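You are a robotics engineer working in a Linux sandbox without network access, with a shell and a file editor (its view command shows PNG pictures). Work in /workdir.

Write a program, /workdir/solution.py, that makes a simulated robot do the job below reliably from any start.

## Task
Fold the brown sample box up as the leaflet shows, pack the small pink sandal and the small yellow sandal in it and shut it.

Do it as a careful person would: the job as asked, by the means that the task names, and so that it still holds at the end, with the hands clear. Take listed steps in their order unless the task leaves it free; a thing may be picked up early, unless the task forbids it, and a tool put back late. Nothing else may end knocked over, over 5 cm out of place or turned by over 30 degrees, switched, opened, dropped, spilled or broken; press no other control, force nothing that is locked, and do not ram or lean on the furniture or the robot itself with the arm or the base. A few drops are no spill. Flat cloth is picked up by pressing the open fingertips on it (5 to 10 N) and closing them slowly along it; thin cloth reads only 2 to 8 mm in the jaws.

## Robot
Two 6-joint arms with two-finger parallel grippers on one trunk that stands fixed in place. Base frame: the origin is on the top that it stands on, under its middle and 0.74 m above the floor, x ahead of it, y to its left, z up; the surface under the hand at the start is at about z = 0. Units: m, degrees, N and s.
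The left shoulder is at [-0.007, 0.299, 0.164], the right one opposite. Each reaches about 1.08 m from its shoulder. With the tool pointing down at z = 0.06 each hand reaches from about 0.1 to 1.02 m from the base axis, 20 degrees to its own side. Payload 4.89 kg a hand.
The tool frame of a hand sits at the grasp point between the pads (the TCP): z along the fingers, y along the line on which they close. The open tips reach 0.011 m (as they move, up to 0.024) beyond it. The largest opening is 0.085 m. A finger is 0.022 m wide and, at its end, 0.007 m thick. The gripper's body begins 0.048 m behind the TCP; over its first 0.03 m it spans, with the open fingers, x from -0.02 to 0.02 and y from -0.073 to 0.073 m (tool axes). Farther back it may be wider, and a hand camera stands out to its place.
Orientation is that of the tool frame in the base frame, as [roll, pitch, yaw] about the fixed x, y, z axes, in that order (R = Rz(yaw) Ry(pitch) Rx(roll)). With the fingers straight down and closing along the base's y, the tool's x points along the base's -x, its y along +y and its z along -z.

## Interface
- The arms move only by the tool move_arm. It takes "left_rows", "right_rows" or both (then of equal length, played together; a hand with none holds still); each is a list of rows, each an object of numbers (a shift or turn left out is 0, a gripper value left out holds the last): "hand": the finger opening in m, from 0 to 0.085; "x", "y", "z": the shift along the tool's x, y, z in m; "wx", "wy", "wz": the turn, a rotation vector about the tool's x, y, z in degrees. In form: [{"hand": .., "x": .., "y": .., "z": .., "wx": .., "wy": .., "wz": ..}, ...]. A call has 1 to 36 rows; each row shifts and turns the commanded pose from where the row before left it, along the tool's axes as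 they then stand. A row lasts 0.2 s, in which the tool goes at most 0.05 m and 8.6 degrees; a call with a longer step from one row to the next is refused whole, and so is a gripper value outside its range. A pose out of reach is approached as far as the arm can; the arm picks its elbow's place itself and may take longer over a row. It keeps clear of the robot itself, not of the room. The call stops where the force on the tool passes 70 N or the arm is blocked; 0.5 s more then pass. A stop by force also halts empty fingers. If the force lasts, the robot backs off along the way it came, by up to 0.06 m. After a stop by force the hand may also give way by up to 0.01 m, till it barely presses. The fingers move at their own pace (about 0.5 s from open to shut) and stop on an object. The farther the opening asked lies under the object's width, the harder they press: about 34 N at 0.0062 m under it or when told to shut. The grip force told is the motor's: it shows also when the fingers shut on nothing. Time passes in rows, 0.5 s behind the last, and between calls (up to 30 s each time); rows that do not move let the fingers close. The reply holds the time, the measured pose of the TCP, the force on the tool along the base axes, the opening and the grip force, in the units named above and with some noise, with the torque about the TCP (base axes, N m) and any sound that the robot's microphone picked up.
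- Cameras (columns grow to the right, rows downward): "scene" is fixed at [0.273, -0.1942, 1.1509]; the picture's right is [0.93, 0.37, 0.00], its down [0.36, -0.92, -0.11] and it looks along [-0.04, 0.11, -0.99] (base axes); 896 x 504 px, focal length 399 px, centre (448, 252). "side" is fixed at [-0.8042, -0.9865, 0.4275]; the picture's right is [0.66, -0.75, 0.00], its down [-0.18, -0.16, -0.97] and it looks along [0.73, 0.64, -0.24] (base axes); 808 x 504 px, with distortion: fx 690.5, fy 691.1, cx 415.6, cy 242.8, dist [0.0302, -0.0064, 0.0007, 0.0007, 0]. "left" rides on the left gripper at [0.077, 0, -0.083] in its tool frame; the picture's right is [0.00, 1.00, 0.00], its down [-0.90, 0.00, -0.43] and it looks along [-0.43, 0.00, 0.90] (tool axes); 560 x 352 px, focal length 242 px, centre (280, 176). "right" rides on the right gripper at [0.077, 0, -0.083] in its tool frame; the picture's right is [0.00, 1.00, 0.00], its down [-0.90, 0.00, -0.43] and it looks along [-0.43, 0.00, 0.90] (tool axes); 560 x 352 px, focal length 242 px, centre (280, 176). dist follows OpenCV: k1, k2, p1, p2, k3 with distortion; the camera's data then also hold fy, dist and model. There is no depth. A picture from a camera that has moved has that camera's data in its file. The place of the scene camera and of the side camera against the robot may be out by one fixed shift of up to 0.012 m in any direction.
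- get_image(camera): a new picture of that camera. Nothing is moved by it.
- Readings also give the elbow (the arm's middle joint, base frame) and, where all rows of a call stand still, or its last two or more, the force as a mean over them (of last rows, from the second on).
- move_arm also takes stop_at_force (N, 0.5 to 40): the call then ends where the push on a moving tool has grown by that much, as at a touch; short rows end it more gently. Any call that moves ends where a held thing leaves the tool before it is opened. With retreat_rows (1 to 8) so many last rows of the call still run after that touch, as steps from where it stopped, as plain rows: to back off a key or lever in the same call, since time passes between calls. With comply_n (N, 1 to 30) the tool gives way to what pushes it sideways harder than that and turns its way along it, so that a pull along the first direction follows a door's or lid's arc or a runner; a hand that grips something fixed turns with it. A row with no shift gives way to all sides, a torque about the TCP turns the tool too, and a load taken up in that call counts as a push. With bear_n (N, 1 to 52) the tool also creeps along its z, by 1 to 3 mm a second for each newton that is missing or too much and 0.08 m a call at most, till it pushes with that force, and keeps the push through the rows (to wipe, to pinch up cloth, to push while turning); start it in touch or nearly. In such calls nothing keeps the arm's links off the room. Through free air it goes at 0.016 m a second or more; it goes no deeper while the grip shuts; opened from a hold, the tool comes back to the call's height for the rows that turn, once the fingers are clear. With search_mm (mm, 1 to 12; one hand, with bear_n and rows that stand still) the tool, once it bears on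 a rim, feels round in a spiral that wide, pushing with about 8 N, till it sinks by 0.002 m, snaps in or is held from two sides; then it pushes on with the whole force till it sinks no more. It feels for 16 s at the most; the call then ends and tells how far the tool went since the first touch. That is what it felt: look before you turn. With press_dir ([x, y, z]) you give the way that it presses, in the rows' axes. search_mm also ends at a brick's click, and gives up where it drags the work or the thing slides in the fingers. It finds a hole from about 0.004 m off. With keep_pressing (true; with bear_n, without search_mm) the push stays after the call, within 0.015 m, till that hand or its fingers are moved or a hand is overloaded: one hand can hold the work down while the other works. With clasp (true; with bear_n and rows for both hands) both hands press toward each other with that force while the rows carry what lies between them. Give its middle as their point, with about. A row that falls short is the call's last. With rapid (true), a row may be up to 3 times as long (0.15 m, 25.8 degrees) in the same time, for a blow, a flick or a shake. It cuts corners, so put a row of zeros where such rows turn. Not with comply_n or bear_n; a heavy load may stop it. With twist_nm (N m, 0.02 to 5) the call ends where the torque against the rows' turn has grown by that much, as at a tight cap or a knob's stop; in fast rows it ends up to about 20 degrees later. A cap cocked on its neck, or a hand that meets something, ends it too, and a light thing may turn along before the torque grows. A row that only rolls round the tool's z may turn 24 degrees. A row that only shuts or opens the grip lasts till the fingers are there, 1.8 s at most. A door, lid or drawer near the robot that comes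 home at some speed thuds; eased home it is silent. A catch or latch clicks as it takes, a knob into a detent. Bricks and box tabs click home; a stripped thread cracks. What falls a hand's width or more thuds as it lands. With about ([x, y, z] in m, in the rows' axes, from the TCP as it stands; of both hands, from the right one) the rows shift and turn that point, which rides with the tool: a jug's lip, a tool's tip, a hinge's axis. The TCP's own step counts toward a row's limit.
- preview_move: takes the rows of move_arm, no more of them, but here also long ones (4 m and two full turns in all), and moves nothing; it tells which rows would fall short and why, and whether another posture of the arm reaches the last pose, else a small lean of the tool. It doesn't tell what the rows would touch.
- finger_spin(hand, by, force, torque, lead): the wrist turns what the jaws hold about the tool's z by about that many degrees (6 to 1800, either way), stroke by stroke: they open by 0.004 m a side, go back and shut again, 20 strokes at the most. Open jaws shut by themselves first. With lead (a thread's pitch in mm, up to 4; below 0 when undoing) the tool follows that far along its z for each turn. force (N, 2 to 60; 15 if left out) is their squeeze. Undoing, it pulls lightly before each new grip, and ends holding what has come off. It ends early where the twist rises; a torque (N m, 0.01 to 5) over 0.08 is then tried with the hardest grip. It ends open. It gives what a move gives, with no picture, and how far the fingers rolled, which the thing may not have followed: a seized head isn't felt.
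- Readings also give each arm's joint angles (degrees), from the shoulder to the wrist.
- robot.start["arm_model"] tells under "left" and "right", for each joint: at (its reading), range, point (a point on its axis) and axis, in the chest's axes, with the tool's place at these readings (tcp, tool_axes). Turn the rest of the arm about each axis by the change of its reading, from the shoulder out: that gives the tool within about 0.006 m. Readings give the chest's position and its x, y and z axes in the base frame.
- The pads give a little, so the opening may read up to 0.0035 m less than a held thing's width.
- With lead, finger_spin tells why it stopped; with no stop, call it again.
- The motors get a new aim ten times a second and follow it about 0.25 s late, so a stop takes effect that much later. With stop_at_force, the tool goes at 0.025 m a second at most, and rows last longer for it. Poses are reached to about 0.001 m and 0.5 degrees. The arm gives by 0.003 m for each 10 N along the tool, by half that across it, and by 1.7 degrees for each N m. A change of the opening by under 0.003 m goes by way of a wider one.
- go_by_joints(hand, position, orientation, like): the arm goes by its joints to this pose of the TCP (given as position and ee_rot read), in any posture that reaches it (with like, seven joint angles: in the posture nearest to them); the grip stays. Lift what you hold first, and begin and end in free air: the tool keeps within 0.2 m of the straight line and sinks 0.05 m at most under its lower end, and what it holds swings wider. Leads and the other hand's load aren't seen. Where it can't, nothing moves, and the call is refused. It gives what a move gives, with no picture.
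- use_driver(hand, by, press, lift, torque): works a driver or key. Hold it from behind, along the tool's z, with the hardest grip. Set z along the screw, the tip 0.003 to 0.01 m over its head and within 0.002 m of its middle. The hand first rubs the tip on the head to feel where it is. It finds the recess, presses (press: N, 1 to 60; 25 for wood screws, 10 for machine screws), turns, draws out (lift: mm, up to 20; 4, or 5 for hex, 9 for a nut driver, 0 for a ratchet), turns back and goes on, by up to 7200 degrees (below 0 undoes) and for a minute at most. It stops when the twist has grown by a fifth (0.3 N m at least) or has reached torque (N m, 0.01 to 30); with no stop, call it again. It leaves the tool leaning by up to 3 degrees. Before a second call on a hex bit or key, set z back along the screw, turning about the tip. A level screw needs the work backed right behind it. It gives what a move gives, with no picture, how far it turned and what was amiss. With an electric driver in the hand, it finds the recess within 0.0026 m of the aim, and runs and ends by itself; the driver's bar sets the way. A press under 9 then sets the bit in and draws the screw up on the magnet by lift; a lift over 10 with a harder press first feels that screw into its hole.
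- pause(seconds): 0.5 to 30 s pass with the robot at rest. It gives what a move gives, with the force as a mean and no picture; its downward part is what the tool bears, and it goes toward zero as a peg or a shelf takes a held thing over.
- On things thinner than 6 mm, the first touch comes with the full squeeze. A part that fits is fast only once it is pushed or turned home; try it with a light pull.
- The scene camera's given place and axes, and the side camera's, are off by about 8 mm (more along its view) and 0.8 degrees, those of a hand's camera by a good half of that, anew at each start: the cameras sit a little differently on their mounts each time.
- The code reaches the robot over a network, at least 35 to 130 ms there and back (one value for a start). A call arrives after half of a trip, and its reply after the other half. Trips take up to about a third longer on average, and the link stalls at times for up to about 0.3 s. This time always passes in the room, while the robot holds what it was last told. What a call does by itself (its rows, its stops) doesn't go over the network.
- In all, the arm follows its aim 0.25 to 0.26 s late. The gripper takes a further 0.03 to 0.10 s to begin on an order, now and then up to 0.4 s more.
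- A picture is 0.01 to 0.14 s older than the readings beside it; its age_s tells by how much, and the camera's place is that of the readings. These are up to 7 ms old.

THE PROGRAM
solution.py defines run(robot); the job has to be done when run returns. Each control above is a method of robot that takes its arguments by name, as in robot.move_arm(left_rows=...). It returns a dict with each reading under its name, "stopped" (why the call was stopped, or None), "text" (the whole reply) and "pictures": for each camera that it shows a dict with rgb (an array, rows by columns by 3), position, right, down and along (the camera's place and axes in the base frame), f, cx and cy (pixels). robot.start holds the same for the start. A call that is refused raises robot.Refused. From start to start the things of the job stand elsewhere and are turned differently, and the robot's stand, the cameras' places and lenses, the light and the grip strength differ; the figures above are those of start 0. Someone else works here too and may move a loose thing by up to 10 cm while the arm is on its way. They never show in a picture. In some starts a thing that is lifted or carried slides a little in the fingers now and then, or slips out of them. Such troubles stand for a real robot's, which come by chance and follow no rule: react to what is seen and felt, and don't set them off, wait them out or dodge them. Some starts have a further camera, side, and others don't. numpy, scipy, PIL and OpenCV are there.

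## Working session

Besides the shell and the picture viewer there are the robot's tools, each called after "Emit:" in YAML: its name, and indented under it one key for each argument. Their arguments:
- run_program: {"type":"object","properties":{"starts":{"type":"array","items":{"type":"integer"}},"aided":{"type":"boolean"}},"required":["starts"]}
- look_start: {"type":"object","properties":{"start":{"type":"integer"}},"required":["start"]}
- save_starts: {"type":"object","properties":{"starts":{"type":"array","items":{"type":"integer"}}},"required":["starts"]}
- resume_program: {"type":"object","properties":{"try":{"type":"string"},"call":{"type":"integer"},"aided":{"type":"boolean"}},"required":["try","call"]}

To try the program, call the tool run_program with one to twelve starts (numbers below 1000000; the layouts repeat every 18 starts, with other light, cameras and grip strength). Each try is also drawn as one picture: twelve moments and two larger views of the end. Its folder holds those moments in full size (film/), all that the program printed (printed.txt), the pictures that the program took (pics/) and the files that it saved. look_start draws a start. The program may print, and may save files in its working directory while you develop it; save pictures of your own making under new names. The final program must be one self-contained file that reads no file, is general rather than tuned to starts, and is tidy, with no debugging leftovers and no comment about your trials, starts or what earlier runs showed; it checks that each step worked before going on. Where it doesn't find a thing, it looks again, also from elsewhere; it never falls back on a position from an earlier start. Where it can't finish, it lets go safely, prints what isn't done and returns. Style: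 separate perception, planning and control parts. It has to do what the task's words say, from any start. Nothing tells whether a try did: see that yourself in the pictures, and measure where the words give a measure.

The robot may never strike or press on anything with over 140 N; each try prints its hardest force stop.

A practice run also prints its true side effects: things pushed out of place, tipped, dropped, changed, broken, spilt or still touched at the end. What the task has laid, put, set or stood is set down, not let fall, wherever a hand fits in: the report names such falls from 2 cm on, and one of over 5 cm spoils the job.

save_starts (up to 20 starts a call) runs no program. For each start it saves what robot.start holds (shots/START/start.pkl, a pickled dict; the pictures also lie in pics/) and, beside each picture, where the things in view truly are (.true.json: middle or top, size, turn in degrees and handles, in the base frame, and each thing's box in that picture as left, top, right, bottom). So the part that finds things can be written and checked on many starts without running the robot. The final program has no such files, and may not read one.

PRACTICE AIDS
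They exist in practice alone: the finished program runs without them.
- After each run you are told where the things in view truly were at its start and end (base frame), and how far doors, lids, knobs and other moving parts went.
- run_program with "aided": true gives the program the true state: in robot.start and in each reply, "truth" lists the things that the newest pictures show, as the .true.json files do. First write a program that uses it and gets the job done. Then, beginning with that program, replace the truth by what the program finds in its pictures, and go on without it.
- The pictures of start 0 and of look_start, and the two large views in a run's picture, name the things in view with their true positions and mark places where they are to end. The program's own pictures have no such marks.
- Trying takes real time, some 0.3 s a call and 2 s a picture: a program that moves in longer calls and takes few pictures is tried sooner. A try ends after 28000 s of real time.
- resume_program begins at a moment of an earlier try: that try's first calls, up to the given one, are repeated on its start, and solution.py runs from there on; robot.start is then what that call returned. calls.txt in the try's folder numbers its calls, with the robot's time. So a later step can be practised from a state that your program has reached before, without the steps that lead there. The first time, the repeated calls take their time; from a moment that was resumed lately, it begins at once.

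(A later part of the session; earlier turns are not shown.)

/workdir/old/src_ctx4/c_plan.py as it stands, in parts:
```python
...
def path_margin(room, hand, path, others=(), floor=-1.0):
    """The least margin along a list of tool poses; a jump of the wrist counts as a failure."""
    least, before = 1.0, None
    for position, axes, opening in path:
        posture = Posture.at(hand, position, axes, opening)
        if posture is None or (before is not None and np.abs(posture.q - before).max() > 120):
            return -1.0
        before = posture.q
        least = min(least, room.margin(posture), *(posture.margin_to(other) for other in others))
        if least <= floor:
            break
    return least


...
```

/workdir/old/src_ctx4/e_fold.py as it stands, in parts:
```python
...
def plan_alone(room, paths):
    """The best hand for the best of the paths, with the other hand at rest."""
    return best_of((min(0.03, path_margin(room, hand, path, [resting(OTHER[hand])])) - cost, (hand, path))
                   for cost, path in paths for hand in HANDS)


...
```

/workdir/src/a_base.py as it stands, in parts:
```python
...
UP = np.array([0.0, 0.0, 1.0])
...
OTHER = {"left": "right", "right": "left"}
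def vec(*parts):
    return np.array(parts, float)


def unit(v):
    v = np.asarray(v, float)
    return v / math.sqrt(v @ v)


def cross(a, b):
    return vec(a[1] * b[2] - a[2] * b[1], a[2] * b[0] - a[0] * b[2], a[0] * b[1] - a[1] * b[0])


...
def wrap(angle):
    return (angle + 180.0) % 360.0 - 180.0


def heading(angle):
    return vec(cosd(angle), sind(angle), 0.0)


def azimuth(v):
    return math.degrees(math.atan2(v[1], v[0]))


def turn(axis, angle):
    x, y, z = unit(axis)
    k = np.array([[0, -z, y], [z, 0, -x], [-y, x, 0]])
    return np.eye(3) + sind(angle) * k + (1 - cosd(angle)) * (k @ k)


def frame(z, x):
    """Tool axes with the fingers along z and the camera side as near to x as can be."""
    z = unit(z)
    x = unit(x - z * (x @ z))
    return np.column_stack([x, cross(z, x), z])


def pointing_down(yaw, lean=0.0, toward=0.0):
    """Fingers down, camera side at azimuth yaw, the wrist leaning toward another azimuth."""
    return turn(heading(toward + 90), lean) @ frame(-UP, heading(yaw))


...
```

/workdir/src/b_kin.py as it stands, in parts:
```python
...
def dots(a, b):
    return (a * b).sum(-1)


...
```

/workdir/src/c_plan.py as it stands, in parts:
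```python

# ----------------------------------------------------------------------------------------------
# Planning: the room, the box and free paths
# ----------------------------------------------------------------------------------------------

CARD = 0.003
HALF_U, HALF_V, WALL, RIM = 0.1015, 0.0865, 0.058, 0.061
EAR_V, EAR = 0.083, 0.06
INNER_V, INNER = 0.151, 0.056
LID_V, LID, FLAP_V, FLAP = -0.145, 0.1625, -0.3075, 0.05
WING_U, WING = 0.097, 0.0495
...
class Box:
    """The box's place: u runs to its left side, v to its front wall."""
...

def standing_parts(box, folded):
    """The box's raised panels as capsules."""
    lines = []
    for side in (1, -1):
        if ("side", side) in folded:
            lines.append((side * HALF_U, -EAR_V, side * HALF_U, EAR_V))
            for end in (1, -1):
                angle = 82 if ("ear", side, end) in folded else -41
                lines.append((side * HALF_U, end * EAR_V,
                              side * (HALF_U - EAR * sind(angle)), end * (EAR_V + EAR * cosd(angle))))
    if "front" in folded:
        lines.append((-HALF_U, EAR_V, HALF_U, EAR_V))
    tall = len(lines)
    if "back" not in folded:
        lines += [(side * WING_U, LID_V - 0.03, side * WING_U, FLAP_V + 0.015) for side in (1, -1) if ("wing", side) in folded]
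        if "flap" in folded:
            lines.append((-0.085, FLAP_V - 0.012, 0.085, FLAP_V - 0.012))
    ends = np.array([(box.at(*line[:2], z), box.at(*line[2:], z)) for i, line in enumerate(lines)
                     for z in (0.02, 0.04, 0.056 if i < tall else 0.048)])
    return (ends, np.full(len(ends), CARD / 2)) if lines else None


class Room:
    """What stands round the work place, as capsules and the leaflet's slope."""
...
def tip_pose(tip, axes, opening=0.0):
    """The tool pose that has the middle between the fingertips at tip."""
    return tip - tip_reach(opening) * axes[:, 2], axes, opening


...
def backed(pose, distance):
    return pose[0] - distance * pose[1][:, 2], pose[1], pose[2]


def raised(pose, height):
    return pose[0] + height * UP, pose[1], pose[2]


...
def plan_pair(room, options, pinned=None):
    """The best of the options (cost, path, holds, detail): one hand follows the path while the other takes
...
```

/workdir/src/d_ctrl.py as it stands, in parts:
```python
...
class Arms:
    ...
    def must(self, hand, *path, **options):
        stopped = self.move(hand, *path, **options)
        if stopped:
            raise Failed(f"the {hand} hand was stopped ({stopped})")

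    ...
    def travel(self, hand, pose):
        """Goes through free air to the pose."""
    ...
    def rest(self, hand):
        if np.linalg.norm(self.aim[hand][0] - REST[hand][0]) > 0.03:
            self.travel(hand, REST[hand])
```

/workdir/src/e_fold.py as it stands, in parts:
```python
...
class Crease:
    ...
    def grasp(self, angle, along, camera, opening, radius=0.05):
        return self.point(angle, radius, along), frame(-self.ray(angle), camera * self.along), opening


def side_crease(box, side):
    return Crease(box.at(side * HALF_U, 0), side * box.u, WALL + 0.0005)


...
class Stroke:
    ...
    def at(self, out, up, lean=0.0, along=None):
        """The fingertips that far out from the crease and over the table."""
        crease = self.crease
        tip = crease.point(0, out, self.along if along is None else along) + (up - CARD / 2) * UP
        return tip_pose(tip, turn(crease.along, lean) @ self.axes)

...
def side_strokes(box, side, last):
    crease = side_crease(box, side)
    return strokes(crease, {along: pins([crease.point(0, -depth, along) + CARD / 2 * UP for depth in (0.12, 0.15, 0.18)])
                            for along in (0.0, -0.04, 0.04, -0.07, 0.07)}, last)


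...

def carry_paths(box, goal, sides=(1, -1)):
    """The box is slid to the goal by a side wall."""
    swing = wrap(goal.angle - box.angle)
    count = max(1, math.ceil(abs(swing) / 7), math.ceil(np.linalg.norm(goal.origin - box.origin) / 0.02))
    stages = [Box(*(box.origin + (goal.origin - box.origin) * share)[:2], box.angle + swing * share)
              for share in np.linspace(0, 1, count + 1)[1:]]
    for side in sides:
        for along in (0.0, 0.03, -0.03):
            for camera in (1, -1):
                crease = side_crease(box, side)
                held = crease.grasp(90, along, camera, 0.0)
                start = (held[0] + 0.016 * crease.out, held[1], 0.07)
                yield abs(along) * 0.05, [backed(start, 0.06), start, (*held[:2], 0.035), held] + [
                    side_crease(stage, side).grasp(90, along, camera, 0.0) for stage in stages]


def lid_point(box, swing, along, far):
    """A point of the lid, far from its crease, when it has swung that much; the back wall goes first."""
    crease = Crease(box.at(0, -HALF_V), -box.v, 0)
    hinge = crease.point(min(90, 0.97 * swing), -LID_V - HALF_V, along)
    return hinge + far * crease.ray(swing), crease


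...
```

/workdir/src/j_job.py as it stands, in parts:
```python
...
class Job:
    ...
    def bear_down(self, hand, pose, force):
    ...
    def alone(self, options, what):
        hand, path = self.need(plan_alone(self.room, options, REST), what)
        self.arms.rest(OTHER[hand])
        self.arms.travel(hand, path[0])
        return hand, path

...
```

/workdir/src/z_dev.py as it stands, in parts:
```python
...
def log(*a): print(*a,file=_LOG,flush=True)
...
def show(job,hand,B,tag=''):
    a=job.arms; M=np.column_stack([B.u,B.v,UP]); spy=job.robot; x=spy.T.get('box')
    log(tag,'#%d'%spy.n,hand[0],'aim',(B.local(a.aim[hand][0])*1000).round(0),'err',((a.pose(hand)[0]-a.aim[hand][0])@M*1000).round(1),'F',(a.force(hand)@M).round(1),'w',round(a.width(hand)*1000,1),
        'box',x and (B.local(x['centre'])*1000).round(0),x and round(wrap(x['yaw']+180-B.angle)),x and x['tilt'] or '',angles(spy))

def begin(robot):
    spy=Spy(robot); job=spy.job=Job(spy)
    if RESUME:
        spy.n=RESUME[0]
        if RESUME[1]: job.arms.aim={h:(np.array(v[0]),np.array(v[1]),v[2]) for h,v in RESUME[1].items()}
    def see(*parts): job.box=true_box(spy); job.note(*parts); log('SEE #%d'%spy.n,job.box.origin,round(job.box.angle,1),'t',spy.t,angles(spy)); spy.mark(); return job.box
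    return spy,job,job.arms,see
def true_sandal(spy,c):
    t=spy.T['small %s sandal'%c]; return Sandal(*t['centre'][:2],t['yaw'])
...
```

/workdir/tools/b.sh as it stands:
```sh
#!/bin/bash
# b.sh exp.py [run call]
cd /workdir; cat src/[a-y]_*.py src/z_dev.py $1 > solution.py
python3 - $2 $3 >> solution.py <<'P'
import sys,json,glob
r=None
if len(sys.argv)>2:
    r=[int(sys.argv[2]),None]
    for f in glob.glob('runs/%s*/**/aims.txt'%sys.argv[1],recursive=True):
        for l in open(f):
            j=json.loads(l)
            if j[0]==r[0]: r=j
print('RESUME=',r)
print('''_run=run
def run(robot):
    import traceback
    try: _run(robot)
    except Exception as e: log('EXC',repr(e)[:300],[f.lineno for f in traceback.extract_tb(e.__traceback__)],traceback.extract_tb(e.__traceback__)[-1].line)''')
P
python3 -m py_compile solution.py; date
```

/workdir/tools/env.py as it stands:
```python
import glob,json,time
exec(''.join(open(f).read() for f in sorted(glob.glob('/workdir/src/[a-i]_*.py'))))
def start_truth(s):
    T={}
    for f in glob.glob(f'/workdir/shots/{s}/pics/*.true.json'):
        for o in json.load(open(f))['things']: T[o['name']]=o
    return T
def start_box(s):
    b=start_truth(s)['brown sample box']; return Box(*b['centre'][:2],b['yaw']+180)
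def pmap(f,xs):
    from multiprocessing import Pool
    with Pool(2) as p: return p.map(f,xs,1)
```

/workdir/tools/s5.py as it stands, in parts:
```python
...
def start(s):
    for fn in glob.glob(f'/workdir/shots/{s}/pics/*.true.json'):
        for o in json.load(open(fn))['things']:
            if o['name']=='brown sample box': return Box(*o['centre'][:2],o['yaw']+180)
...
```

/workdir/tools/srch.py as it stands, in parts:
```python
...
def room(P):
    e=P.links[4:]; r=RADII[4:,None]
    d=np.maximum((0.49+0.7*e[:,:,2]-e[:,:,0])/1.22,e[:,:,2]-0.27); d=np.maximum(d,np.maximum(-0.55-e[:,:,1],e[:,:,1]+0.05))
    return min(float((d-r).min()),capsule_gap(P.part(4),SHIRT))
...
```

```bash
cd /workdir && python3 - <<'E'
s=open('src/c_plan.py').read()
i=s.index("CARD = 0.003"); j=s.index("def standing_parts")
head=s[i:j]
s=s[:i].rstrip('\n')+"\n\n"+s[j:]
open('src/c_plan.py','w').write(s)
open('src/a_things.py','w').write('''
# ----------------------------------------------------------------------------------------------
# The box and the sandals
# ----------------------------------------------------------------------------------------------

'''+head.rstrip('\n')+'\n')
E
cat >> src/a_things.py <<'E'


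def mirrored(half):
    return half + [(-u, v) for u, v in half[::-1]]


def blank():
    """The flat blank: for each convex panel its parent, a point of its crease, the way out from there, and its outline."""
    panels = {
        "base": (None, (0, 0), (0, 1), mirrored([(HALF_U, -HALF_V), (HALF_U, HALF_V)])),
        "front": ("base", (0, HALF_V), (0, 1), mirrored([(0.103, HALF_V), (0.103, 0.1445)])),
        "top": ("front", (0, 0.1445), (0, 1), mirrored([(0.103, 0.1445), (0.099, INNER_V)])),
        "inner": ("top", (0, INNER_V), (0, 1), mirrored([(0.099, INNER_V), (0.096, INNER_V + INNER)])),
        "back": ("base", (0, -HALF_V), (0, -1), mirrored([(0.103, -HALF_V), (0.103, LID_V)])),
        "lid": ("back", (0, LID_V), (0, -1), mirrored([(WING_U, LID_V), (WING_U, FLAP_V)])),
        "flap": ("lid", (0, FLAP_V), (0, -1), mirrored([(0.092, FLAP_V), (0.081, FLAP_V - FLAP)])),
    }
    for s in (1, -1):
        inner, outer = s * HALF_U, s * (HALF_U + WALL)
        panels["side", s] = ("base", (inner, 0), (s, 0), [(inner, -EAR_V), (outer, -EAR_V), (outer, EAR_V), (inner, EAR_V)])
        panels["wing", s] = ("lid", (s * WING_U, 0), (s, 0), [(s * (WING_U + out), LID_V - far) for far, out in WING_OUTLINE])
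        for e in (1, -1):
            panels["ear", s, e] = (("side", s), (0, e * EAR_V), (0, e),
                                   [(s * (HALF_U + up), e * (EAR_V + far)) for far, up in EAR_OUTLINE])
    return panels


WING_OUTLINE = [(0.004, 0), (0.008, 0.012), (0.021, 0.025), (0.04, 0.038), (0.059, WING), (0.136, WING), (0.158, 0)]
EAR_OUTLINE = [(0, 0.003), (EAR, 0.003), (EAR, 0.048), (0.045, 0.057), (0, 0.057)]
PANELS = blank()
CREASES = list(PANELS)[1:]
SLABS = [np.array([(u, v, z) for u, v in panel[3] for z in (0, CARD)]) for panel in PANELS.values()]


def panel_frames(box, angles):
    """For each panel, the turn and the shift that take it from the flat blank to where it is."""
    frames = {"base": (np.column_stack([box.u, box.v, UP]), box.origin)}
    for name, angle in zip(CREASES, angles):
        parent, hinge, out, _ = PANELS[name]
        fold, hinge = turn(vec(out[1], -out[0], 0), angle), vec(*hinge, CARD / 2)
        axes, origin = frames[parent]
        frames[name] = (axes @ fold, origin + axes @ (hinge - fold @ hinge))
    return np.array([axes for axes, _ in frames.values()]), np.array([origin for _, origin in frames.values()])
E
cat > src/a_vision.py <<'E'

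# ----------------------------------------------------------------------------------------------
# Perception
# ----------------------------------------------------------------------------------------------

CAMERAS = ("scene", "left", "right")
MOUNT_DOUBT = np.array([[0.009] * 3 + [0.9] * 3 + [0.3], *[[0.004] * 3 + [0.5] * 3 + [0.4]] * 2])
WORK_AREA = (vec(-0.06, -0.45), vec(0.42, 0.38))


def lookup(image, pixels):
    """The image's values at the pixels; zero beyond its border."""
    flat = pixels.astype(np.float32).reshape(len(pixels), -1, 2)
    return cv2.remap(image, flat, None, cv2.INTER_LINEAR).reshape(pixels.shape[:-1])


class View:
    """A picture, sorted by colour, with its camera. The mount holds that camera's shift, turn and edge bias."""

    def __init__(self, name, picture, mounts):
        self.camera, self.mounts = CAMERAS.index(name), mounts
        self.position = vec(*picture["position"])
        self.axes = frame(vec(*picture["along"]), vec(*picture["right"]))
        self.focal, self.centre = picture["f"], vec(picture["cx"], picture["cy"]) - 0.5
        rgb = cv2.GaussianBlur(np.asarray(picture["rgb"], np.float32), (0, 0), 0.8) + 4
        self.red, self.blue = (np.log(rgb[..., i] / rgb[..., 1]) for i in (0, 2))
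        self.light = rgb[..., 1]
        self.card = self.where((self.red > 0.06) & (self.red < 0.5) & (self.blue < -0.16) & (self.blue > -0.7))
        self.green = self.where((self.red < -0.13) & (self.blue < -0.02))

    def where(self, condition):
        return (condition & (self.light > 22)).astype(np.float32)

    def in_camera(self, points, mounts=None):
        mount = (self.mounts if mounts is None else mounts)[self.camera]
        return ((points - self.position) @ self.axes - mount[:3]) @ Rotation.from_rotvec(mount[3:6], degrees=True).as_matrix()

    def pixels(self, points, mounts=None):
        local = self.in_camera(points, mounts)
        return self.centre + self.focal * local[..., :2] / np.maximum(local[..., 2:], 0.02)


def outline(view, frames):
    """Points along the box's outline in the view: their panel, place in the blank, pixel and outward direction."""
    hulls, samples = [], []
    for panel, (slab, axes, origin) in enumerate(zip(SLABS, *frames)):
        corners = view.pixels(slab @ axes.T + origin)
        first = cv2.convexHull(corners.astype(np.float32), returnPoints=False).ravel()
        second = np.roll(first, -1)
        edges = corners[second] - corners[first]
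        lengths = np.hypot(*edges.T) + 1e-9
        normals = edges[:, ::-1] * vec(1, -1) / lengths[:, None]
        hulls.append((normals, dots(normals, corners[first])))
        for a, b, length, normal in zip(slab[first], slab[second], lengths, normals):
            count = int(min(length / 4, np.linalg.norm(b - a) / 0.005))
            samples += [(panel, *(a + (b - a) * (i + 0.5) / count), *normal) for i in range(count)]
    samples = np.array(samples)
    panels, spots, normals = samples[:, 0].astype(int), samples[:, 1:4], samples[:, 4:]
    points = placed(frames, panels, spots)
    pixels = view.pixels(points)
    probes = pixels + vec(0, 4, -2.5)[:, None, None] * normals
    apart = np.min([(probes @ sides.T - offsets).max(-1) for sides, offsets in hulls], 0)
    kept = (apart[0] > -0.05) & (apart[1] > 2.5) & (apart[2] < -0.5) & (view.in_camera(points)[:, 2] > 0.05)
    kept &= ((pixels > 0) & (pixels < view.light.shape[::-1])).all(1)
    return panels[kept], spots[kept], pixels[kept], normals[kept]


def placed(frames, panels, spots):
    return np.einsum("nij,nj->ni", frames[0][panels], spots) + frames[1][panels]


def card_edges(view, pixels, normals, reach):
    """How far out from each pixel the card gives way to the green ground; not a number where that isn't seen."""
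    offsets = np.arange(-reach - 3, reach + 4.0)
    line = pixels[:, None] + offsets[:, None] * normals[:, None]
    red, card, green = lookup(view.red, line) + 0.05, lookup(view.card, line) > 0.7, lookup(view.green, line) > 0.7
    before, after = red[:, 3:-4], red[:, 4:-3]
    found = (before > 0) & (after <= 0) & (card[:, 1:-6] | card[:, :-7]) & (green[:, 6:-1] | green[:, 7:])
    places = np.where(found, offsets[3:-4] + before / np.maximum(before - after, 1e-6), np.inf)
    nearest = places[np.arange(len(places)), np.argmin(np.abs(places), 1)]
    return np.where(np.isfinite(nearest), nearest, np.nan)


class Fit:
    """The box's place and crease angles that make its outline agree with the views.

    The state holds x, y, the turn and the creases' angles, and with calibrate also the cameras' mounts."""

    def __init__(self, views, expected, doubt, calibrate=False):
        self.views, self.size, mounts = views, len(expected), views[0].mounts
        self.expected = np.concatenate([expected, 0 * mounts.ravel()]) if calibrate else np.array(expected)
        self.doubt = np.concatenate([doubt, MOUNT_DOUBT.ravel()]) if calibrate else np.array(doubt)
        self.state = np.concatenate([expected, mounts.ravel()]) if calibrate else np.array(expected)
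        self.spread = self.doubt

    @property
    def box(self):
        return Box(*self.state[:3])

    @property
    def angles(self):
        return dict(zip(CREASES, self.state[3:]))

    def frames(self, state):
        return panel_frames(Box(*state[:3]), state[3:self.size])

    def mounts(self, state):
        return state[self.size:].reshape(3, -1) if len(state) > self.size else self.views[0].mounts

    def matches(self, reach):
        for view in self.views:
            panels, spots, pixels, normals = outline(view, self.frames(self.state))
            if len(panels):
                pixel = np.median(view.in_camera(placed(self.frames(self.state), panels, spots))[:, 2]) / view.focal
                span = int(np.clip(reach / pixel, 3, 25))
                out = card_edges(view, pixels, normals, span)
                seen = ~np.isnan(out)
                yield view, panels[seen], spots[seen], (pixels + out[:, None] * normals)[seen], normals[seen], span

    def misses(self, state, matches):
        frames, mounts = self.frames(state), self.mounts(state)
        return np.concatenate([np.zeros(0)] + [
            dots(view.pixels(placed(frames, panels, spots), mounts) - pixels, normals) + mounts[view.camera, 6]
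            for view, panels, spots, pixels, normals, _ in matches])

    def refine(self, *reaches):
        """Finds the edges within each reach of the outline in turn, and moves the outline onto them."""
        for reach in reaches:
            matches = list(self.matches(reach))
            misses = self.misses(self.state, matches)
            slopes = np.column_stack([(self.misses(self.state + 0.01 * step, matches) - misses) / 0.01
                                      for step in np.diag(self.doubt)])
            spans = np.concatenate([np.zeros(0)] + [np.full(len(match[1]), match[-1]) for match in matches])
            offset, change = (self.state - self.expected) / self.doubt, np.zeros(len(self.state))
            for share in (1.0, 0.5, 0.3, 0.2, 0.2):
                weights = 0.3 / (1 + ((misses + slopes @ change) / (share * spans)) ** 2) ** 2
                covariance = np.linalg.inv(slopes.T * weights @ slopes + np.eye(len(change)))
                change = -covariance @ (slopes.T @ (weights * misses) + offset)
            self.state = self.state + change * self.doubt
            self.spread = np.sqrt(np.diag(covariance)) * self.doubt
            self.views[0].mounts[:] = self.mounts(self.state)
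        self.agreed, self.denied = self.votes()
        return self

    def votes(self):
        """For each panel, at how many points of its outline the views bear it out, and at how many they don't."""
        agreed, denied = np.zeros((2, len(PANELS)))
        for view in self.views:
            panels, _, pixels, normals = outline(view, self.frames(self.state))
            if len(panels):
                met = np.abs(card_edges(view, pixels, normals, 3)) < 2
                wrong = (lookup(view.green, pixels - 2.5 * normals) > 0.7) | (lookup(view.card, pixels + 3 * normals) > 0.7)
                agreed += np.bincount(panels[met], minlength=len(PANELS))
                denied += np.bincount(panels[wrong & ~met], minlength=len(PANELS))
        return agreed, denied

    @property
    def merit(self):
        return self.agreed.sum() - self.denied.sum()

    @property
    def sound(self):
        return self.agreed.sum() > max(40, 5 * self.denied.sum()) and (self.spread[:3] < (0.0012, 0.0012, 0.6)).all()


def best_place(layers, low, high, angles, cell):
    """The place between low and high, and the turn, at which a pattern meets the most evidence.

    Each layer has points of the pattern, their weights, and a function that gives the evidence at places in the room."""
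    margin = math.ceil(max(np.hypot(*points[:, :2].T).max() for points, _, _ in layers) / cell) + 1
    nx, ny = np.ceil((high - low) / cell).astype(int) + 1
    grid = np.stack(np.meshgrid(low[0] + cell * np.arange(-margin, nx + margin),
                                low[1] + cell * np.arange(-margin, ny + margin), [0.0], indexing="ij"), -1)[:, :, 0]
    terms = []
    for points, weights, evidence in layers:
        maps = {height: evidence(grid + height * UP) for height in set(points[:, 2])}
        terms += [maps[height] * np.float32(weight) for height, weight in zip(points[:, 2], weights + np.zeros(len(points)))]
    points, best = np.concatenate([layer[0] for layer in layers]), (-np.inf,)
    for angle in angles:
        total = np.zeros((nx, ny), np.float32)
        for term, (i, j, _) in zip(terms, np.rint(points @ turn(UP, angle).T / cell).astype(int) + margin):
            total += term[i:i + nx, j:j + ny]
        i, j = np.unravel_index(np.argmax(total), total.shape)
        best = max(best, (total[i, j], low[0] + cell * i, low[1] + cell * j, angle))
    return best


def search_box(views, angles, low, high, turns):
    """Roughly where the box lies: card on its panels and none round it."""
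    frames, inside, around = panel_frames(Box(0, 0, 0), angles), [], []
    shadows = [cv2.convexHull((slab @ axes.T + origin)[:, :2].astype(np.float32)) for slab, axes, origin in zip(SLABS, *frames)]
    for panel, axes, origin in zip(PANELS.values(), *frames):
        corners = np.array([(*corner, CARD) for corner in panel[3]]) @ axes.T + origin
        for a, b in zip(corners, np.roll(corners, -1, 0)):
            out = unit(cross(b - a, axes[:, 2]))
            out *= np.sign(out @ (a - corners.mean(0)))
            for share in np.arange(0.008, np.linalg.norm(b - a), 0.02):
                point = a + share * unit(b - a)
                free = [far for far in (0.008, 0.025) if all(
                    cv2.pointPolygonTest(shadow, tuple((point + far * out)[:2]), True) < -0.004 for shadow in shadows)]
                around += [point + far * out for far in free]
                inside += [point - far * out for far in free or (0.01,)]
    points = np.array(inside + around)
    points[:, 2] = np.round(points[:, 2] / 0.02) * 0.02

    def evidence(places):
        return sum(lookup(view.card - view.green, view.pixels(places)) for view in views)

    return best_place([(points, np.repeat([1.0, -1.0], [len(inside), len(around)]), evidence)], low, high, turns, 0.006)[1:]
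E
cat > tools/venv.py <<'E'
import os; os.environ['OPENBLAS_NUM_THREADS']='1'
exec(open('/workdir/tools/env.py').read())
import pickle,sys
np.set_printoptions(suppress=True,linewidth=200,precision=2)
def load(f):
    p=json.load(open(f[:-4]+'.json')); p['rgb']=cv2.imread(f)[...,::-1]; return p
def draw(fit,pics,out,cols=3,sc=1.0):
    ims=[]
    for v,p in zip(fit.views,pics):
        im=cv2.resize(np.ascontiguousarray(p['rgb'][...,::-1]),None,fx=2,fy=2,interpolation=cv2.INTER_CUBIC)
        pa,sp,px,n=outline(v,fit.frames(fit.state))
        if len(px):
            o=card_edges(v,px,n,3)
            for q,e in zip(px,o): cv2.circle(im,tuple(np.rint(q*2+0.5).astype(int)),1,(255,0,0) if np.isnan(e) else (255,255,255) if abs(e)<0.7 else (0,0,255),-1)
            if v.camera==0:
                c=np.clip(px.mean(0)*2-(560,352),0,(1792-1120,1008-704)).astype(int); im=im[c[1]:c[1]+704,c[0]:c[0]+1120]
        ims.append(cv2.resize(im[:704,:1120],None,fx=sc/2,fy=sc/2,interpolation=cv2.INTER_AREA))
    while len(ims)%cols: ims.append(0*ims[0])
    cv2.imwrite(out,np.vstack([np.hstack(ims[i:i+cols]) for i in range(0,len(ims),cols)]))
FLAT=np.zeros(len(CREASES)); DOUBT=np.array([0.01,0.01,3]+[0.5]*len(CREASES))
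E
mv tools/venv.py tools/visenv.py
cat > tools/v1.py <<'E'
exec(open('/workdir/tools/visenv.py').read())
def job(s):
    t=time.time(); p=pickle.load(open(f'shots/{s}/start.pkl','rb'))['pictures']['scene']; M=np.zeros((3,7)); v=View('scene',p,M)
    x=search_box([v],FLAT,*WORK_AREA,range(0,360,4)); t1=time.time()
    f=Fit([v],[*x,*FLAT],DOUBT).refine(0.02,0.01,0.005); B=start_box(s)
    return s,(f.state[:2]-B.origin[:2])*1000,round(wrap(f.state[2]-B.angle),1),(f.state[:3]-x)*(1000,1000,1),f.agreed.sum(),f.denied.sum(),f.spread[:3]*(1000,1000,1),f.sound,round(t1-t,2),round(time.time()-t1,2)
for r in pmap(job,range(18)): print(*r)
E
python3 tools/v1.py
```

```text
0 [12.37 13.37] 0.4 [ 3.37  3.37 -1.65] 102.0 0.0 [0.86 1.16 0.26] True 1.72 0.05
1 [ 0.97 10.83] 1.0 [ 0.97 -2.17 -1.95] 148.0 0.0 [0.48 0.82 0.16] True 1.73 0.08
2 [ 2.05 -5.  ] -0.3 [-0.95  4.    1.69] 55.0 16.0 [1.34 1.43 0.45] False 0.71 0.06
3 [-13.53  -0.3 ] 0.7 [ 3.47  3.7  -0.32] 116.0 0.0 [0.66 0.93 0.21] True 0.94 0.07
4 [ 4.25 14.83] 0.1 [2.25 0.83 1.1 ] 137.0 0.0 [0.57 0.76 0.18] True 0.88 0.07
5 [-7.62  2.24] 0.6 [-2.62  2.24 -0.38] 82.0 2.0 [1.3  2.05 0.4 ] False 1.48 0.05
6 [-16.91  22.2 ] 0.4 [-0.91 -3.8   0.36] 83.0 0.0 [1.55 1.47 0.38] False 0.85 0.07
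7 [ -0.67 -12.42] 0.4 [ 1.33  0.58 -1.6 ] 121.0 2.0 [0.67 0.8  0.21] True 0.76 0.06
8 [10.67  3.52] -0.5 [-0.33  1.52  1.53] 175.0 0.0 [0.36 0.65 0.14] True 0.8 0.08
9 [10.41 -8.58] 0.1 [ 0.41 -0.58  1.06] 188.0 0.0 [0.45 0.54 0.13] True 0.77 0.07
10 [-4.44 -1.83] -0.1 [1.56 2.17 0.89] 147.0 6.0 [0.45 0.71 0.17] True 0.8 0.07
11 [10.82 -2.77] 0.5 [-2.18  2.23 -1.54] 90.0 0.0 [1.01 1.68 0.33] False 0.71 0.05
12 [-4.61  2.39] 0.4 [-0.61 -2.61  0.43] 92.0 3.0 [0.79 1.23 0.27] False 0.61 0.04
13 [ 7.69 -0.3 ] -0.7 [-1.31  2.7   0.34] 84.0 0.0 [0.84 1.13 0.32] True 0.77 0.06
14 [-22.47  -1.26] 1.6 [-1.47  2.74 -0.36] 147.0 0.0 [0.62 0.75 0.2 ] True 0.68 0.04
15 [-15.52  -0.34] 0.3 [ 2.48 -1.34 -1.73] 114.0 2.0 [0.68 1.1  0.23] True 0.75 0.06
16 [25.07 -2.94] -1.4 [ 0.07  6.06 -0.36] 64.0 23.0 [1.21 1.09 0.32] False 0.79 0.07
17 [-12.13 -18.95] 0.6 [ 5.87 -0.95 -1.4 ] 95.0 11.0 [0.94 1.5  0.33] False 0.72 0.05
```

```bash
cd /workdir && cat > tools/s22.py <<'E'
exec(open('/workdir/tools/visenv.py').read())
f=lambda b:'%3.0f%s'%(b[0]*1000,b[1][0][0]) if b[1] else '  - '
def pts(B,ang={}):
    fr=panel_frames(B,[ang.get(c,0) for c in CREASES]); P=[]
    for s,R,t in zip(SLABS,*fr):
        c=s[::2]@R.T+t
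        for a,b in zip(c,np.roll(c,-1,0)): P+=list(a+(b-a)*np.linspace(0,1,8)[:,None])
    return np.array(P)
def clear(B,ang={}):
    P=pts(B,ang); hi=P[P[:,2]>0.008]; d=lambda c,Q:np.linalg.norm(Q[:,:2]-c,axis=1).min() if len(Q) else 1
    teal=np.maximum(0.28-P[:,0],P[:,1]+0.525).min()
    return np.array([d((0.43,-0.019),P)-0.125,d((0,0),hi)-0.055,d((0.06,-0.42),hi)-0.095,0.5-P[:,0].max(),teal,d((0.125,-0.72),P)-0.11])
def job(a):
    B=Box(*a); room=Room(); o=[]
    if clear(B).min()<0.005: return
    for s in (1,-1):
        c=min(clear(B,{('side',s):t}).min() for t in (20,45,90,135))
        r=plan_pair(room,side_strokes(B,s,174)) if c>0 else (0,None)
        o.append((round(c*1000),f(r)))
    if any('-' not in x[1] for x in o): return a,o
if __name__=='__main__' and len(sys.argv)==1:
    for s in range(18):
        B=start_box(s); T=start_truth(s); print(s,B.origin[:2]*1000,B.angle,(clear(B)*1000).round(),[(T[k]['centre'][:2],T[k]['yaw']) for k in('small yellow sandal','small pink sandal') if k in T],T['box leaflet']['centre'][:2],T['box leaflet']['yaw'],T['grey t-shirt']['centre'][:2])
    for r in pmap(job,[(x/1000,y/1000,az) for az in range(-10,60,10) for x in range(140,250,20) for y in range(-250,-100,25)]):
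        if r: print(*r)
E
time python3 tools/s22.py
```

```text
0 [ 153. -208.] 2.0 [ 10. 945. 905. 184.  19.  44.] [([0.193, 0.066], -149.0), ([0.058, 0.243], 25.0)] [0.609, -0.33] -93.0 [0.43, -0.019]
1 [ 108. -205.] -7.0 [ 43. 945. 905. 219.  57.  42.] [([0.143, 0.078], -32.0), ([0.107, 0.219], 37.0)] [0.63, -0.261] -90.0 [0.43, 0.031]
2 [ 231. -219.] 38.0 [ -5. 945. 905. -19. -26. 140.] [([0.154, 0.043], -4.0), ([0.132, 0.197], 99.0)] [0.614, -0.329] -86.0 [0.43, -0.019]
3 [ 137. -218.] -21.0 [ 10. 945. 905. 169.  79.  35.] [([0.138, 0.055], -23.0), ([0.102, 0.17], -8.0)] [0.645, -0.304] -92.0 [0.43, -0.019]
4 [ 184. -260.] -7.0 [  9. 945. 905. 143. -17.  -3.] [([0.106, 0.099], -174.0), ([0.038, 0.195], 5.0)] [0.626, -0.286] -88.0 [0.43, -0.019]
5 [ 233. -234.] -13.0 [-58. 945. 905.  84. -17.  31.] [([0.203, 0.069], -21.0), ([0.068, 0.202], -75.0)] [0.607, -0.296] -91.0 [0.429, -0.019]
6 [ 142. -188.] 88.0 [-93. 945. 905.  -2. 174. 263.] [([0.262, 0.076], -1.0), ([0.073, 0.209], -63.0)] [0.627, -0.326] -95.0 [0.43, -0.019]
7 [ 176. -203.] 10.0 [ -1. 945. 905. 131. -16.  44.] [([0.113, 0.09], -78.0), ([0.091, 0.222], -2.0)] [0.627, -0.299] -92.0 [0.43, -0.019]
8 [ 115. -206.] 2.0 [ 45. 945. 905. 222.  33.  47.] [([0.133, 0.05], 0.0), ([0.103, 0.128], -9.0)] [0.627, -0.323] -89.0 [0.43, -0.019]
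9 [  98. -214.] 33.0 [100. 945. 905. 126.   5.  80.] [([0.21, 0.025], -12.0), ([0.143, 0.131], 178.0)] [0.61, -0.319] -93.0 [0.43, -0.019]
10 [  90. -188.] 1.0 [ 63. 945. 905. 249.  53.  65.] [([0.133, 0.05], 0.0), ([0.02, 0.171], -126.0)] [0.645, -0.289] -91.0 [0.43, -0.019]
11 [ 179. -223.] 14.0 [ 10. 945. 905. 111. -31.  34.] [([0.196, 0.082], 2.0), ([0.042, 0.202], -178.0)] [0.596, -0.331] -88.0 [0.43, -0.019]
12 [ 148. -155.] 4.0 [  7. 945. 905. 185.  26.  95.] [([0.211, 0.113], 2.0), ([0.216, 0.194], 172.0)] [0.638, -0.274] -90.0 [0.43, 0.031]
13 [ 231. -195.] 1.0 [-65. 945. 905. 108. -26.  59.] [([0.133, 0.05], 0.0), ([0.104, 0.17], -73.0)] [0.627, -0.297] -85.0 [0.43, -0.019]
14 [ 117. -242.] 18.0 [ 83. 945. 905. 157. -25.   6.] [([0.184, 0.043], -8.0), ([0.053, 0.178], 76.0)] [0.638, -0.316] -91.0 [0.43, -0.019]
15 [ 144. -241.] 2.0 [ 34. 945. 905. 193.   1.  11.] [([0.132, 0.032], 17.0), ([0.056, 0.183], -45.0)] [0.614, -0.333] -89.0 [0.43, -0.019]
16 [  77. -189.] -11.0 [ 63. 945. 905. 243. 100.  59.] [([0.171, 0.072], -11.0), ([0.054, 0.188], -176.0)] [0.621, -0.329] -89.0 [0.43, -0.019]Traceback (most recent call last):
  File "/workdir/tools/s22.py", line 23, in <module>
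    B=start_box(s); T=start_truth(s); print(s,B.origin[:2]*1000,B.angle,(clear(B)*1000).round(),[(T[k]['centre'][:2],T[k]['yaw']) for k in('small yellow sandal','small pink sandal') if k in T],T['box leaflet']['centre'][:2],T['box leaflet']['yaw'],T['grey t-shirt']['centre'][:2])
                                                                                                                                                                                                 ~^^^^^^^^^^^^^^^
KeyError: 'box leaflet'

real	0m0.526s
user	0m0.449s
sys	0m0.065s
```

```bash
cd /workdir && sed -i 's/for s in range(18):/for s in range(0):/' tools/s22.py && time python3 tools/s22.py
```

```text
(0.14, -0.225, -10) [(23, ' 18l'), (-28, '  - ')]
(0.14, -0.2, -10) [(12, ' 17l'), (-16, '  - ')]
(0.16, -0.225, -10) [(10, ' 25r'), (-28, '  - ')]
(0.14, -0.225, 0) [(13, ' 20r'), (-43, '  - ')]
(0.14, -0.2, 0) [(19, ' 19l'), (-18, '  - ')]
(0.14, -0.175, 0) [(12, ' 19l'), (-23, '  - ')]
(0.14, -0.15, 0) [(9, ' 18l'), (-48, '  - ')]
(0.14, -0.125, 0) [(9, ' 22r'), (-51, '  - ')]
(0.16, -0.225, 0) [(6, ' 24r'), (-43, '  - ')]
(0.14, -0.175, 10) [(12, ' 22r'), (-11, '  - ')]
(0.14, -0.15, 10) [(27, ' 17r'), (-26, '  - ')]
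(0.14, -0.125, 10) [(23, ' 23l'), (-50, '  - ')]
(0.16, -0.175, 10) [(8, ' 18r'), (-14, '  - ')]
(0.14, -0.175, 20) [(18, ' 22l'), (-34, '  - ')]
(0.14, -0.15, 20) [(35, ' 20l'), (-9, '  - ')]
(0.14, -0.125, 20) [(28, ' 11l'), (-33, '  - ')]
(0.16, -0.175, 20) [(10, ' 17l'), (-34, '  - ')]
(0.16, -0.15, 20) [(17, ' 19l'), (-9, '  - ')]
(0.16, -0.125, 20) [(9, '  4l'), (-25, '  - ')]
(0.14, -0.175, 30) [(11, ' 19l'), (-42, '  - ')]
(0.14, -0.15, 30) [(31, ' 25l'), (-19, '  - ')]
(0.14, -0.125, 30) [(23, ' 19l'), (-18, '  - ')]
(0.16, -0.175, 30) [(11, ' 17l'), (-32, '  - ')]
(0.16, -0.15, 30) [(18, ' 17l'), (-10, '  - ')]
(0.14, -0.175, 40) [(24, ' 17l'), (-31, '  - ')]
(0.14, -0.15, 40) [(25, ' 25l'), (-11, '  - ')]
(0.14, -0.125, 40) [(10, ' 25l'), (5, ' 11r')]
(0.16, -0.175, 40) [(24, ' 22l'), (-16, '  - ')]
(0.16, -0.15, 40) [(10, ' 21l'), (1, '  - ')]
(0.18, -0.175, 40) [(10, ' 22l'), (-1, '  - ')]
(0.14, -0.225, 50) [(8, ' 25l'), (-50, '  - ')]
(0.14, -0.2, 50) [(32, ' 25l'), (-31, '  - ')]
(0.14, -0.175, 50) [(25, ' 17l'), (-11, '  - ')]
(0.16, -0.225, 50) [(7, ' 25l'), (-37, '  - ')]
(0.16, -0.2, 50) [(14, ' 24l'), (-19, '  - ')]
(0.16, -0.175, 50) [(12, ' 18l'), (0, '  - ')]
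real	0m4.456s
user	0m6.656s
sys	0m1.152s
```

```bash
cd /workdir && git init -q 2>/dev/null; cp -r src old/src_ctx8a; mv src/d_ctrl.py src/i_ctrl.py && cat > src/d_view.py <<'E'

# ----------------------------------------------------------------------------------------------
# Planning: looks and moves of the whole box
# ----------------------------------------------------------------------------------------------

HAND_CAMERA, SIGHT = vec(0.077, 0, -0.083), unit(vec(-0.22, 0, 0.97))


def viewpoints(target, distance, yaws, leans=(0, 20)):
    """Tool poses from which the hand's camera sees the target above the fingers."""
    for rank, yaw in enumerate(yaws):
        for lean in leans:
            for toward in range(0, 360, 45) if lean else (0,):
                axes = pointing_down(yaw, lean, toward)
                yield rank * 0.002 + lean * 2e-4, [(target - axes @ (distance * SIGHT + HAND_CAMERA), axes, 0.0)]


def stages(box, goal, loops=0):
    """The box's places on its way to the goal, with as many small loops as are asked for."""
    swing, shift = wrap(goal.angle - box.angle), goal.origin - box.origin
    count = max(1, math.ceil(abs(swing) / 7), math.ceil(np.linalg.norm(shift) / 0.02), 8 * loops)
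    ahead = azimuth(shift)
    return [Box(*(box.origin + shift * share + 0.014 * (heading(ahead) - heading(ahead + 360 * loops * share)))[:2],
                box.angle + swing * share) for share in np.linspace(0, 1, count + 1)[1:]]


def drag_paths(box, goal):
    """Open fingertips slide the flat blank; it follows their turn only while it slides."""
    loops = math.ceil(max(0, abs(wrap(goal.angle - box.angle)) * 0.004 - np.linalg.norm(goal.origin - box.origin) - 0.01) / 0.088)
    places = [box, *stages(box, goal, loops)]
    for u, v in ((0, 0), (0.035, 0), (0, 0.035), (0.035, 0.035)):
        for yaw in range(0, 360, 45):
            path = [tip_pose(place.at(u, v, CARD), pointing_down(place.angle + yaw), 0.085) for place in places]
            yield math.hypot(u, v) * 0.3, [raised(path[0], 0.08), *path]

E
python3 - <<'E'
s=open('/workdir/src/e_fold.py').read()
i=s.index("def carry_paths"); j=s.index("def lid_point")
s=s[:i]+s[j:]
open('/workdir/src/e_fold.py','w').write(s)
open('/workdir/src/d_view.py','a').write('''
def carry_paths(box, goal, sides):
    """The box is slid to the goal by a side wall."""
    for side in sides:
        for along in (0.0, 0.03, -0.03):
            for camera in (1, -1):
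                crease = side_crease(box, side)
                held = crease.grasp(90, along, camera, 0.0)
                start = (held[0] + 0.016 * crease.out, held[1], 0.07)
                yield abs(along) * 0.05, [backed(start, 0.06), start, (*held[:2], 0.035), held] + [
                    side_crease(stage, side).grasp(90, along, camera, 0.0) for stage in stages(box, goal)]
''')
E
cat > exp/y1.py <<'E'
def run(robot):
    spy,job,a,see=begin(robot); B=see(); views=[]; M=np.zeros((3,7))
    S={c:true_sandal(spy,c) for c in ('yellow','pink') if 'small %s sandal'%c in spy.T}
    def shot(n): spy.get_image(camera=n)
    for hand in ('right','left'):
        a.rest(OTHER[hand]); yaw=azimuth(a.aim[hand][1][:,0])
        for dist,turns in ((0.36,(0,45,-45,90,-90,135,-135,180)),(0.25,(180,135,-135,90,-90)),(0.3,(90,-90,60,-60,120,-120))):
            sc=plan_alone(job.room,viewpoints(B.at(0.02,0.02),dist,[yaw+t for t in turns]),a.aim,(hand,))
            p=sc[1][1][0]
            if dist==0.36: yaw=azimuth(p[1][:,0])
            a.travel(hand,p); a.must(hand,p,settle=1); shot(hand); log(hand,round(sc[0],3),p[0].round(3),round(azimuth(p[1][:,0])),p[1][:,2].round(2),spy.t,spy.n)
    for c,s in S.items():
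        sc=plan_alone(job.room,viewpoints(s.middle,0.2,range(0,360,45),(0,20,35)),a.aim,('left',))
        if sc[1]: a.travel('left',sc[1][1][0]); a.must('left',sc[1][1][0],settle=1); shot('left'); t=true_sandal(spy,c); log(c,t.middle,t.angle,spy.n)
    shot('scene'); B=see()
    goal=min([Box(0.14,-0.215,-8),Box(0.135,-0.2,2),Box(0.135,-0.19,15),Box(0.14,-0.19,30),Box(0.14,-0.2,48)],key=lambda g:abs(wrap(g.angle-B.angle)))
    hand,path=job.alone(drag_paths(B,goal),'drag')
    a.must(hand,raised(path[1],0.004)); job.bear_down(hand,path[1],30); dz=a.aim[hand][0][2]-path[1][0][2]; show(job,hand,B,'pressed')
    a.must(hand,*[raised(p,dz) for p in path[2:]],step=0.012,swing=4,settle=1); show(job,hand,goal,'there')
    a.must(hand,raised(path[-1],0.004),raised(path[-1],0.1)); show(job,hand,goal,'free'); shot(hand); see()
E
tools/b.sh exp/y1.py
```

```text
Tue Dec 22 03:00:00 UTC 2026
```

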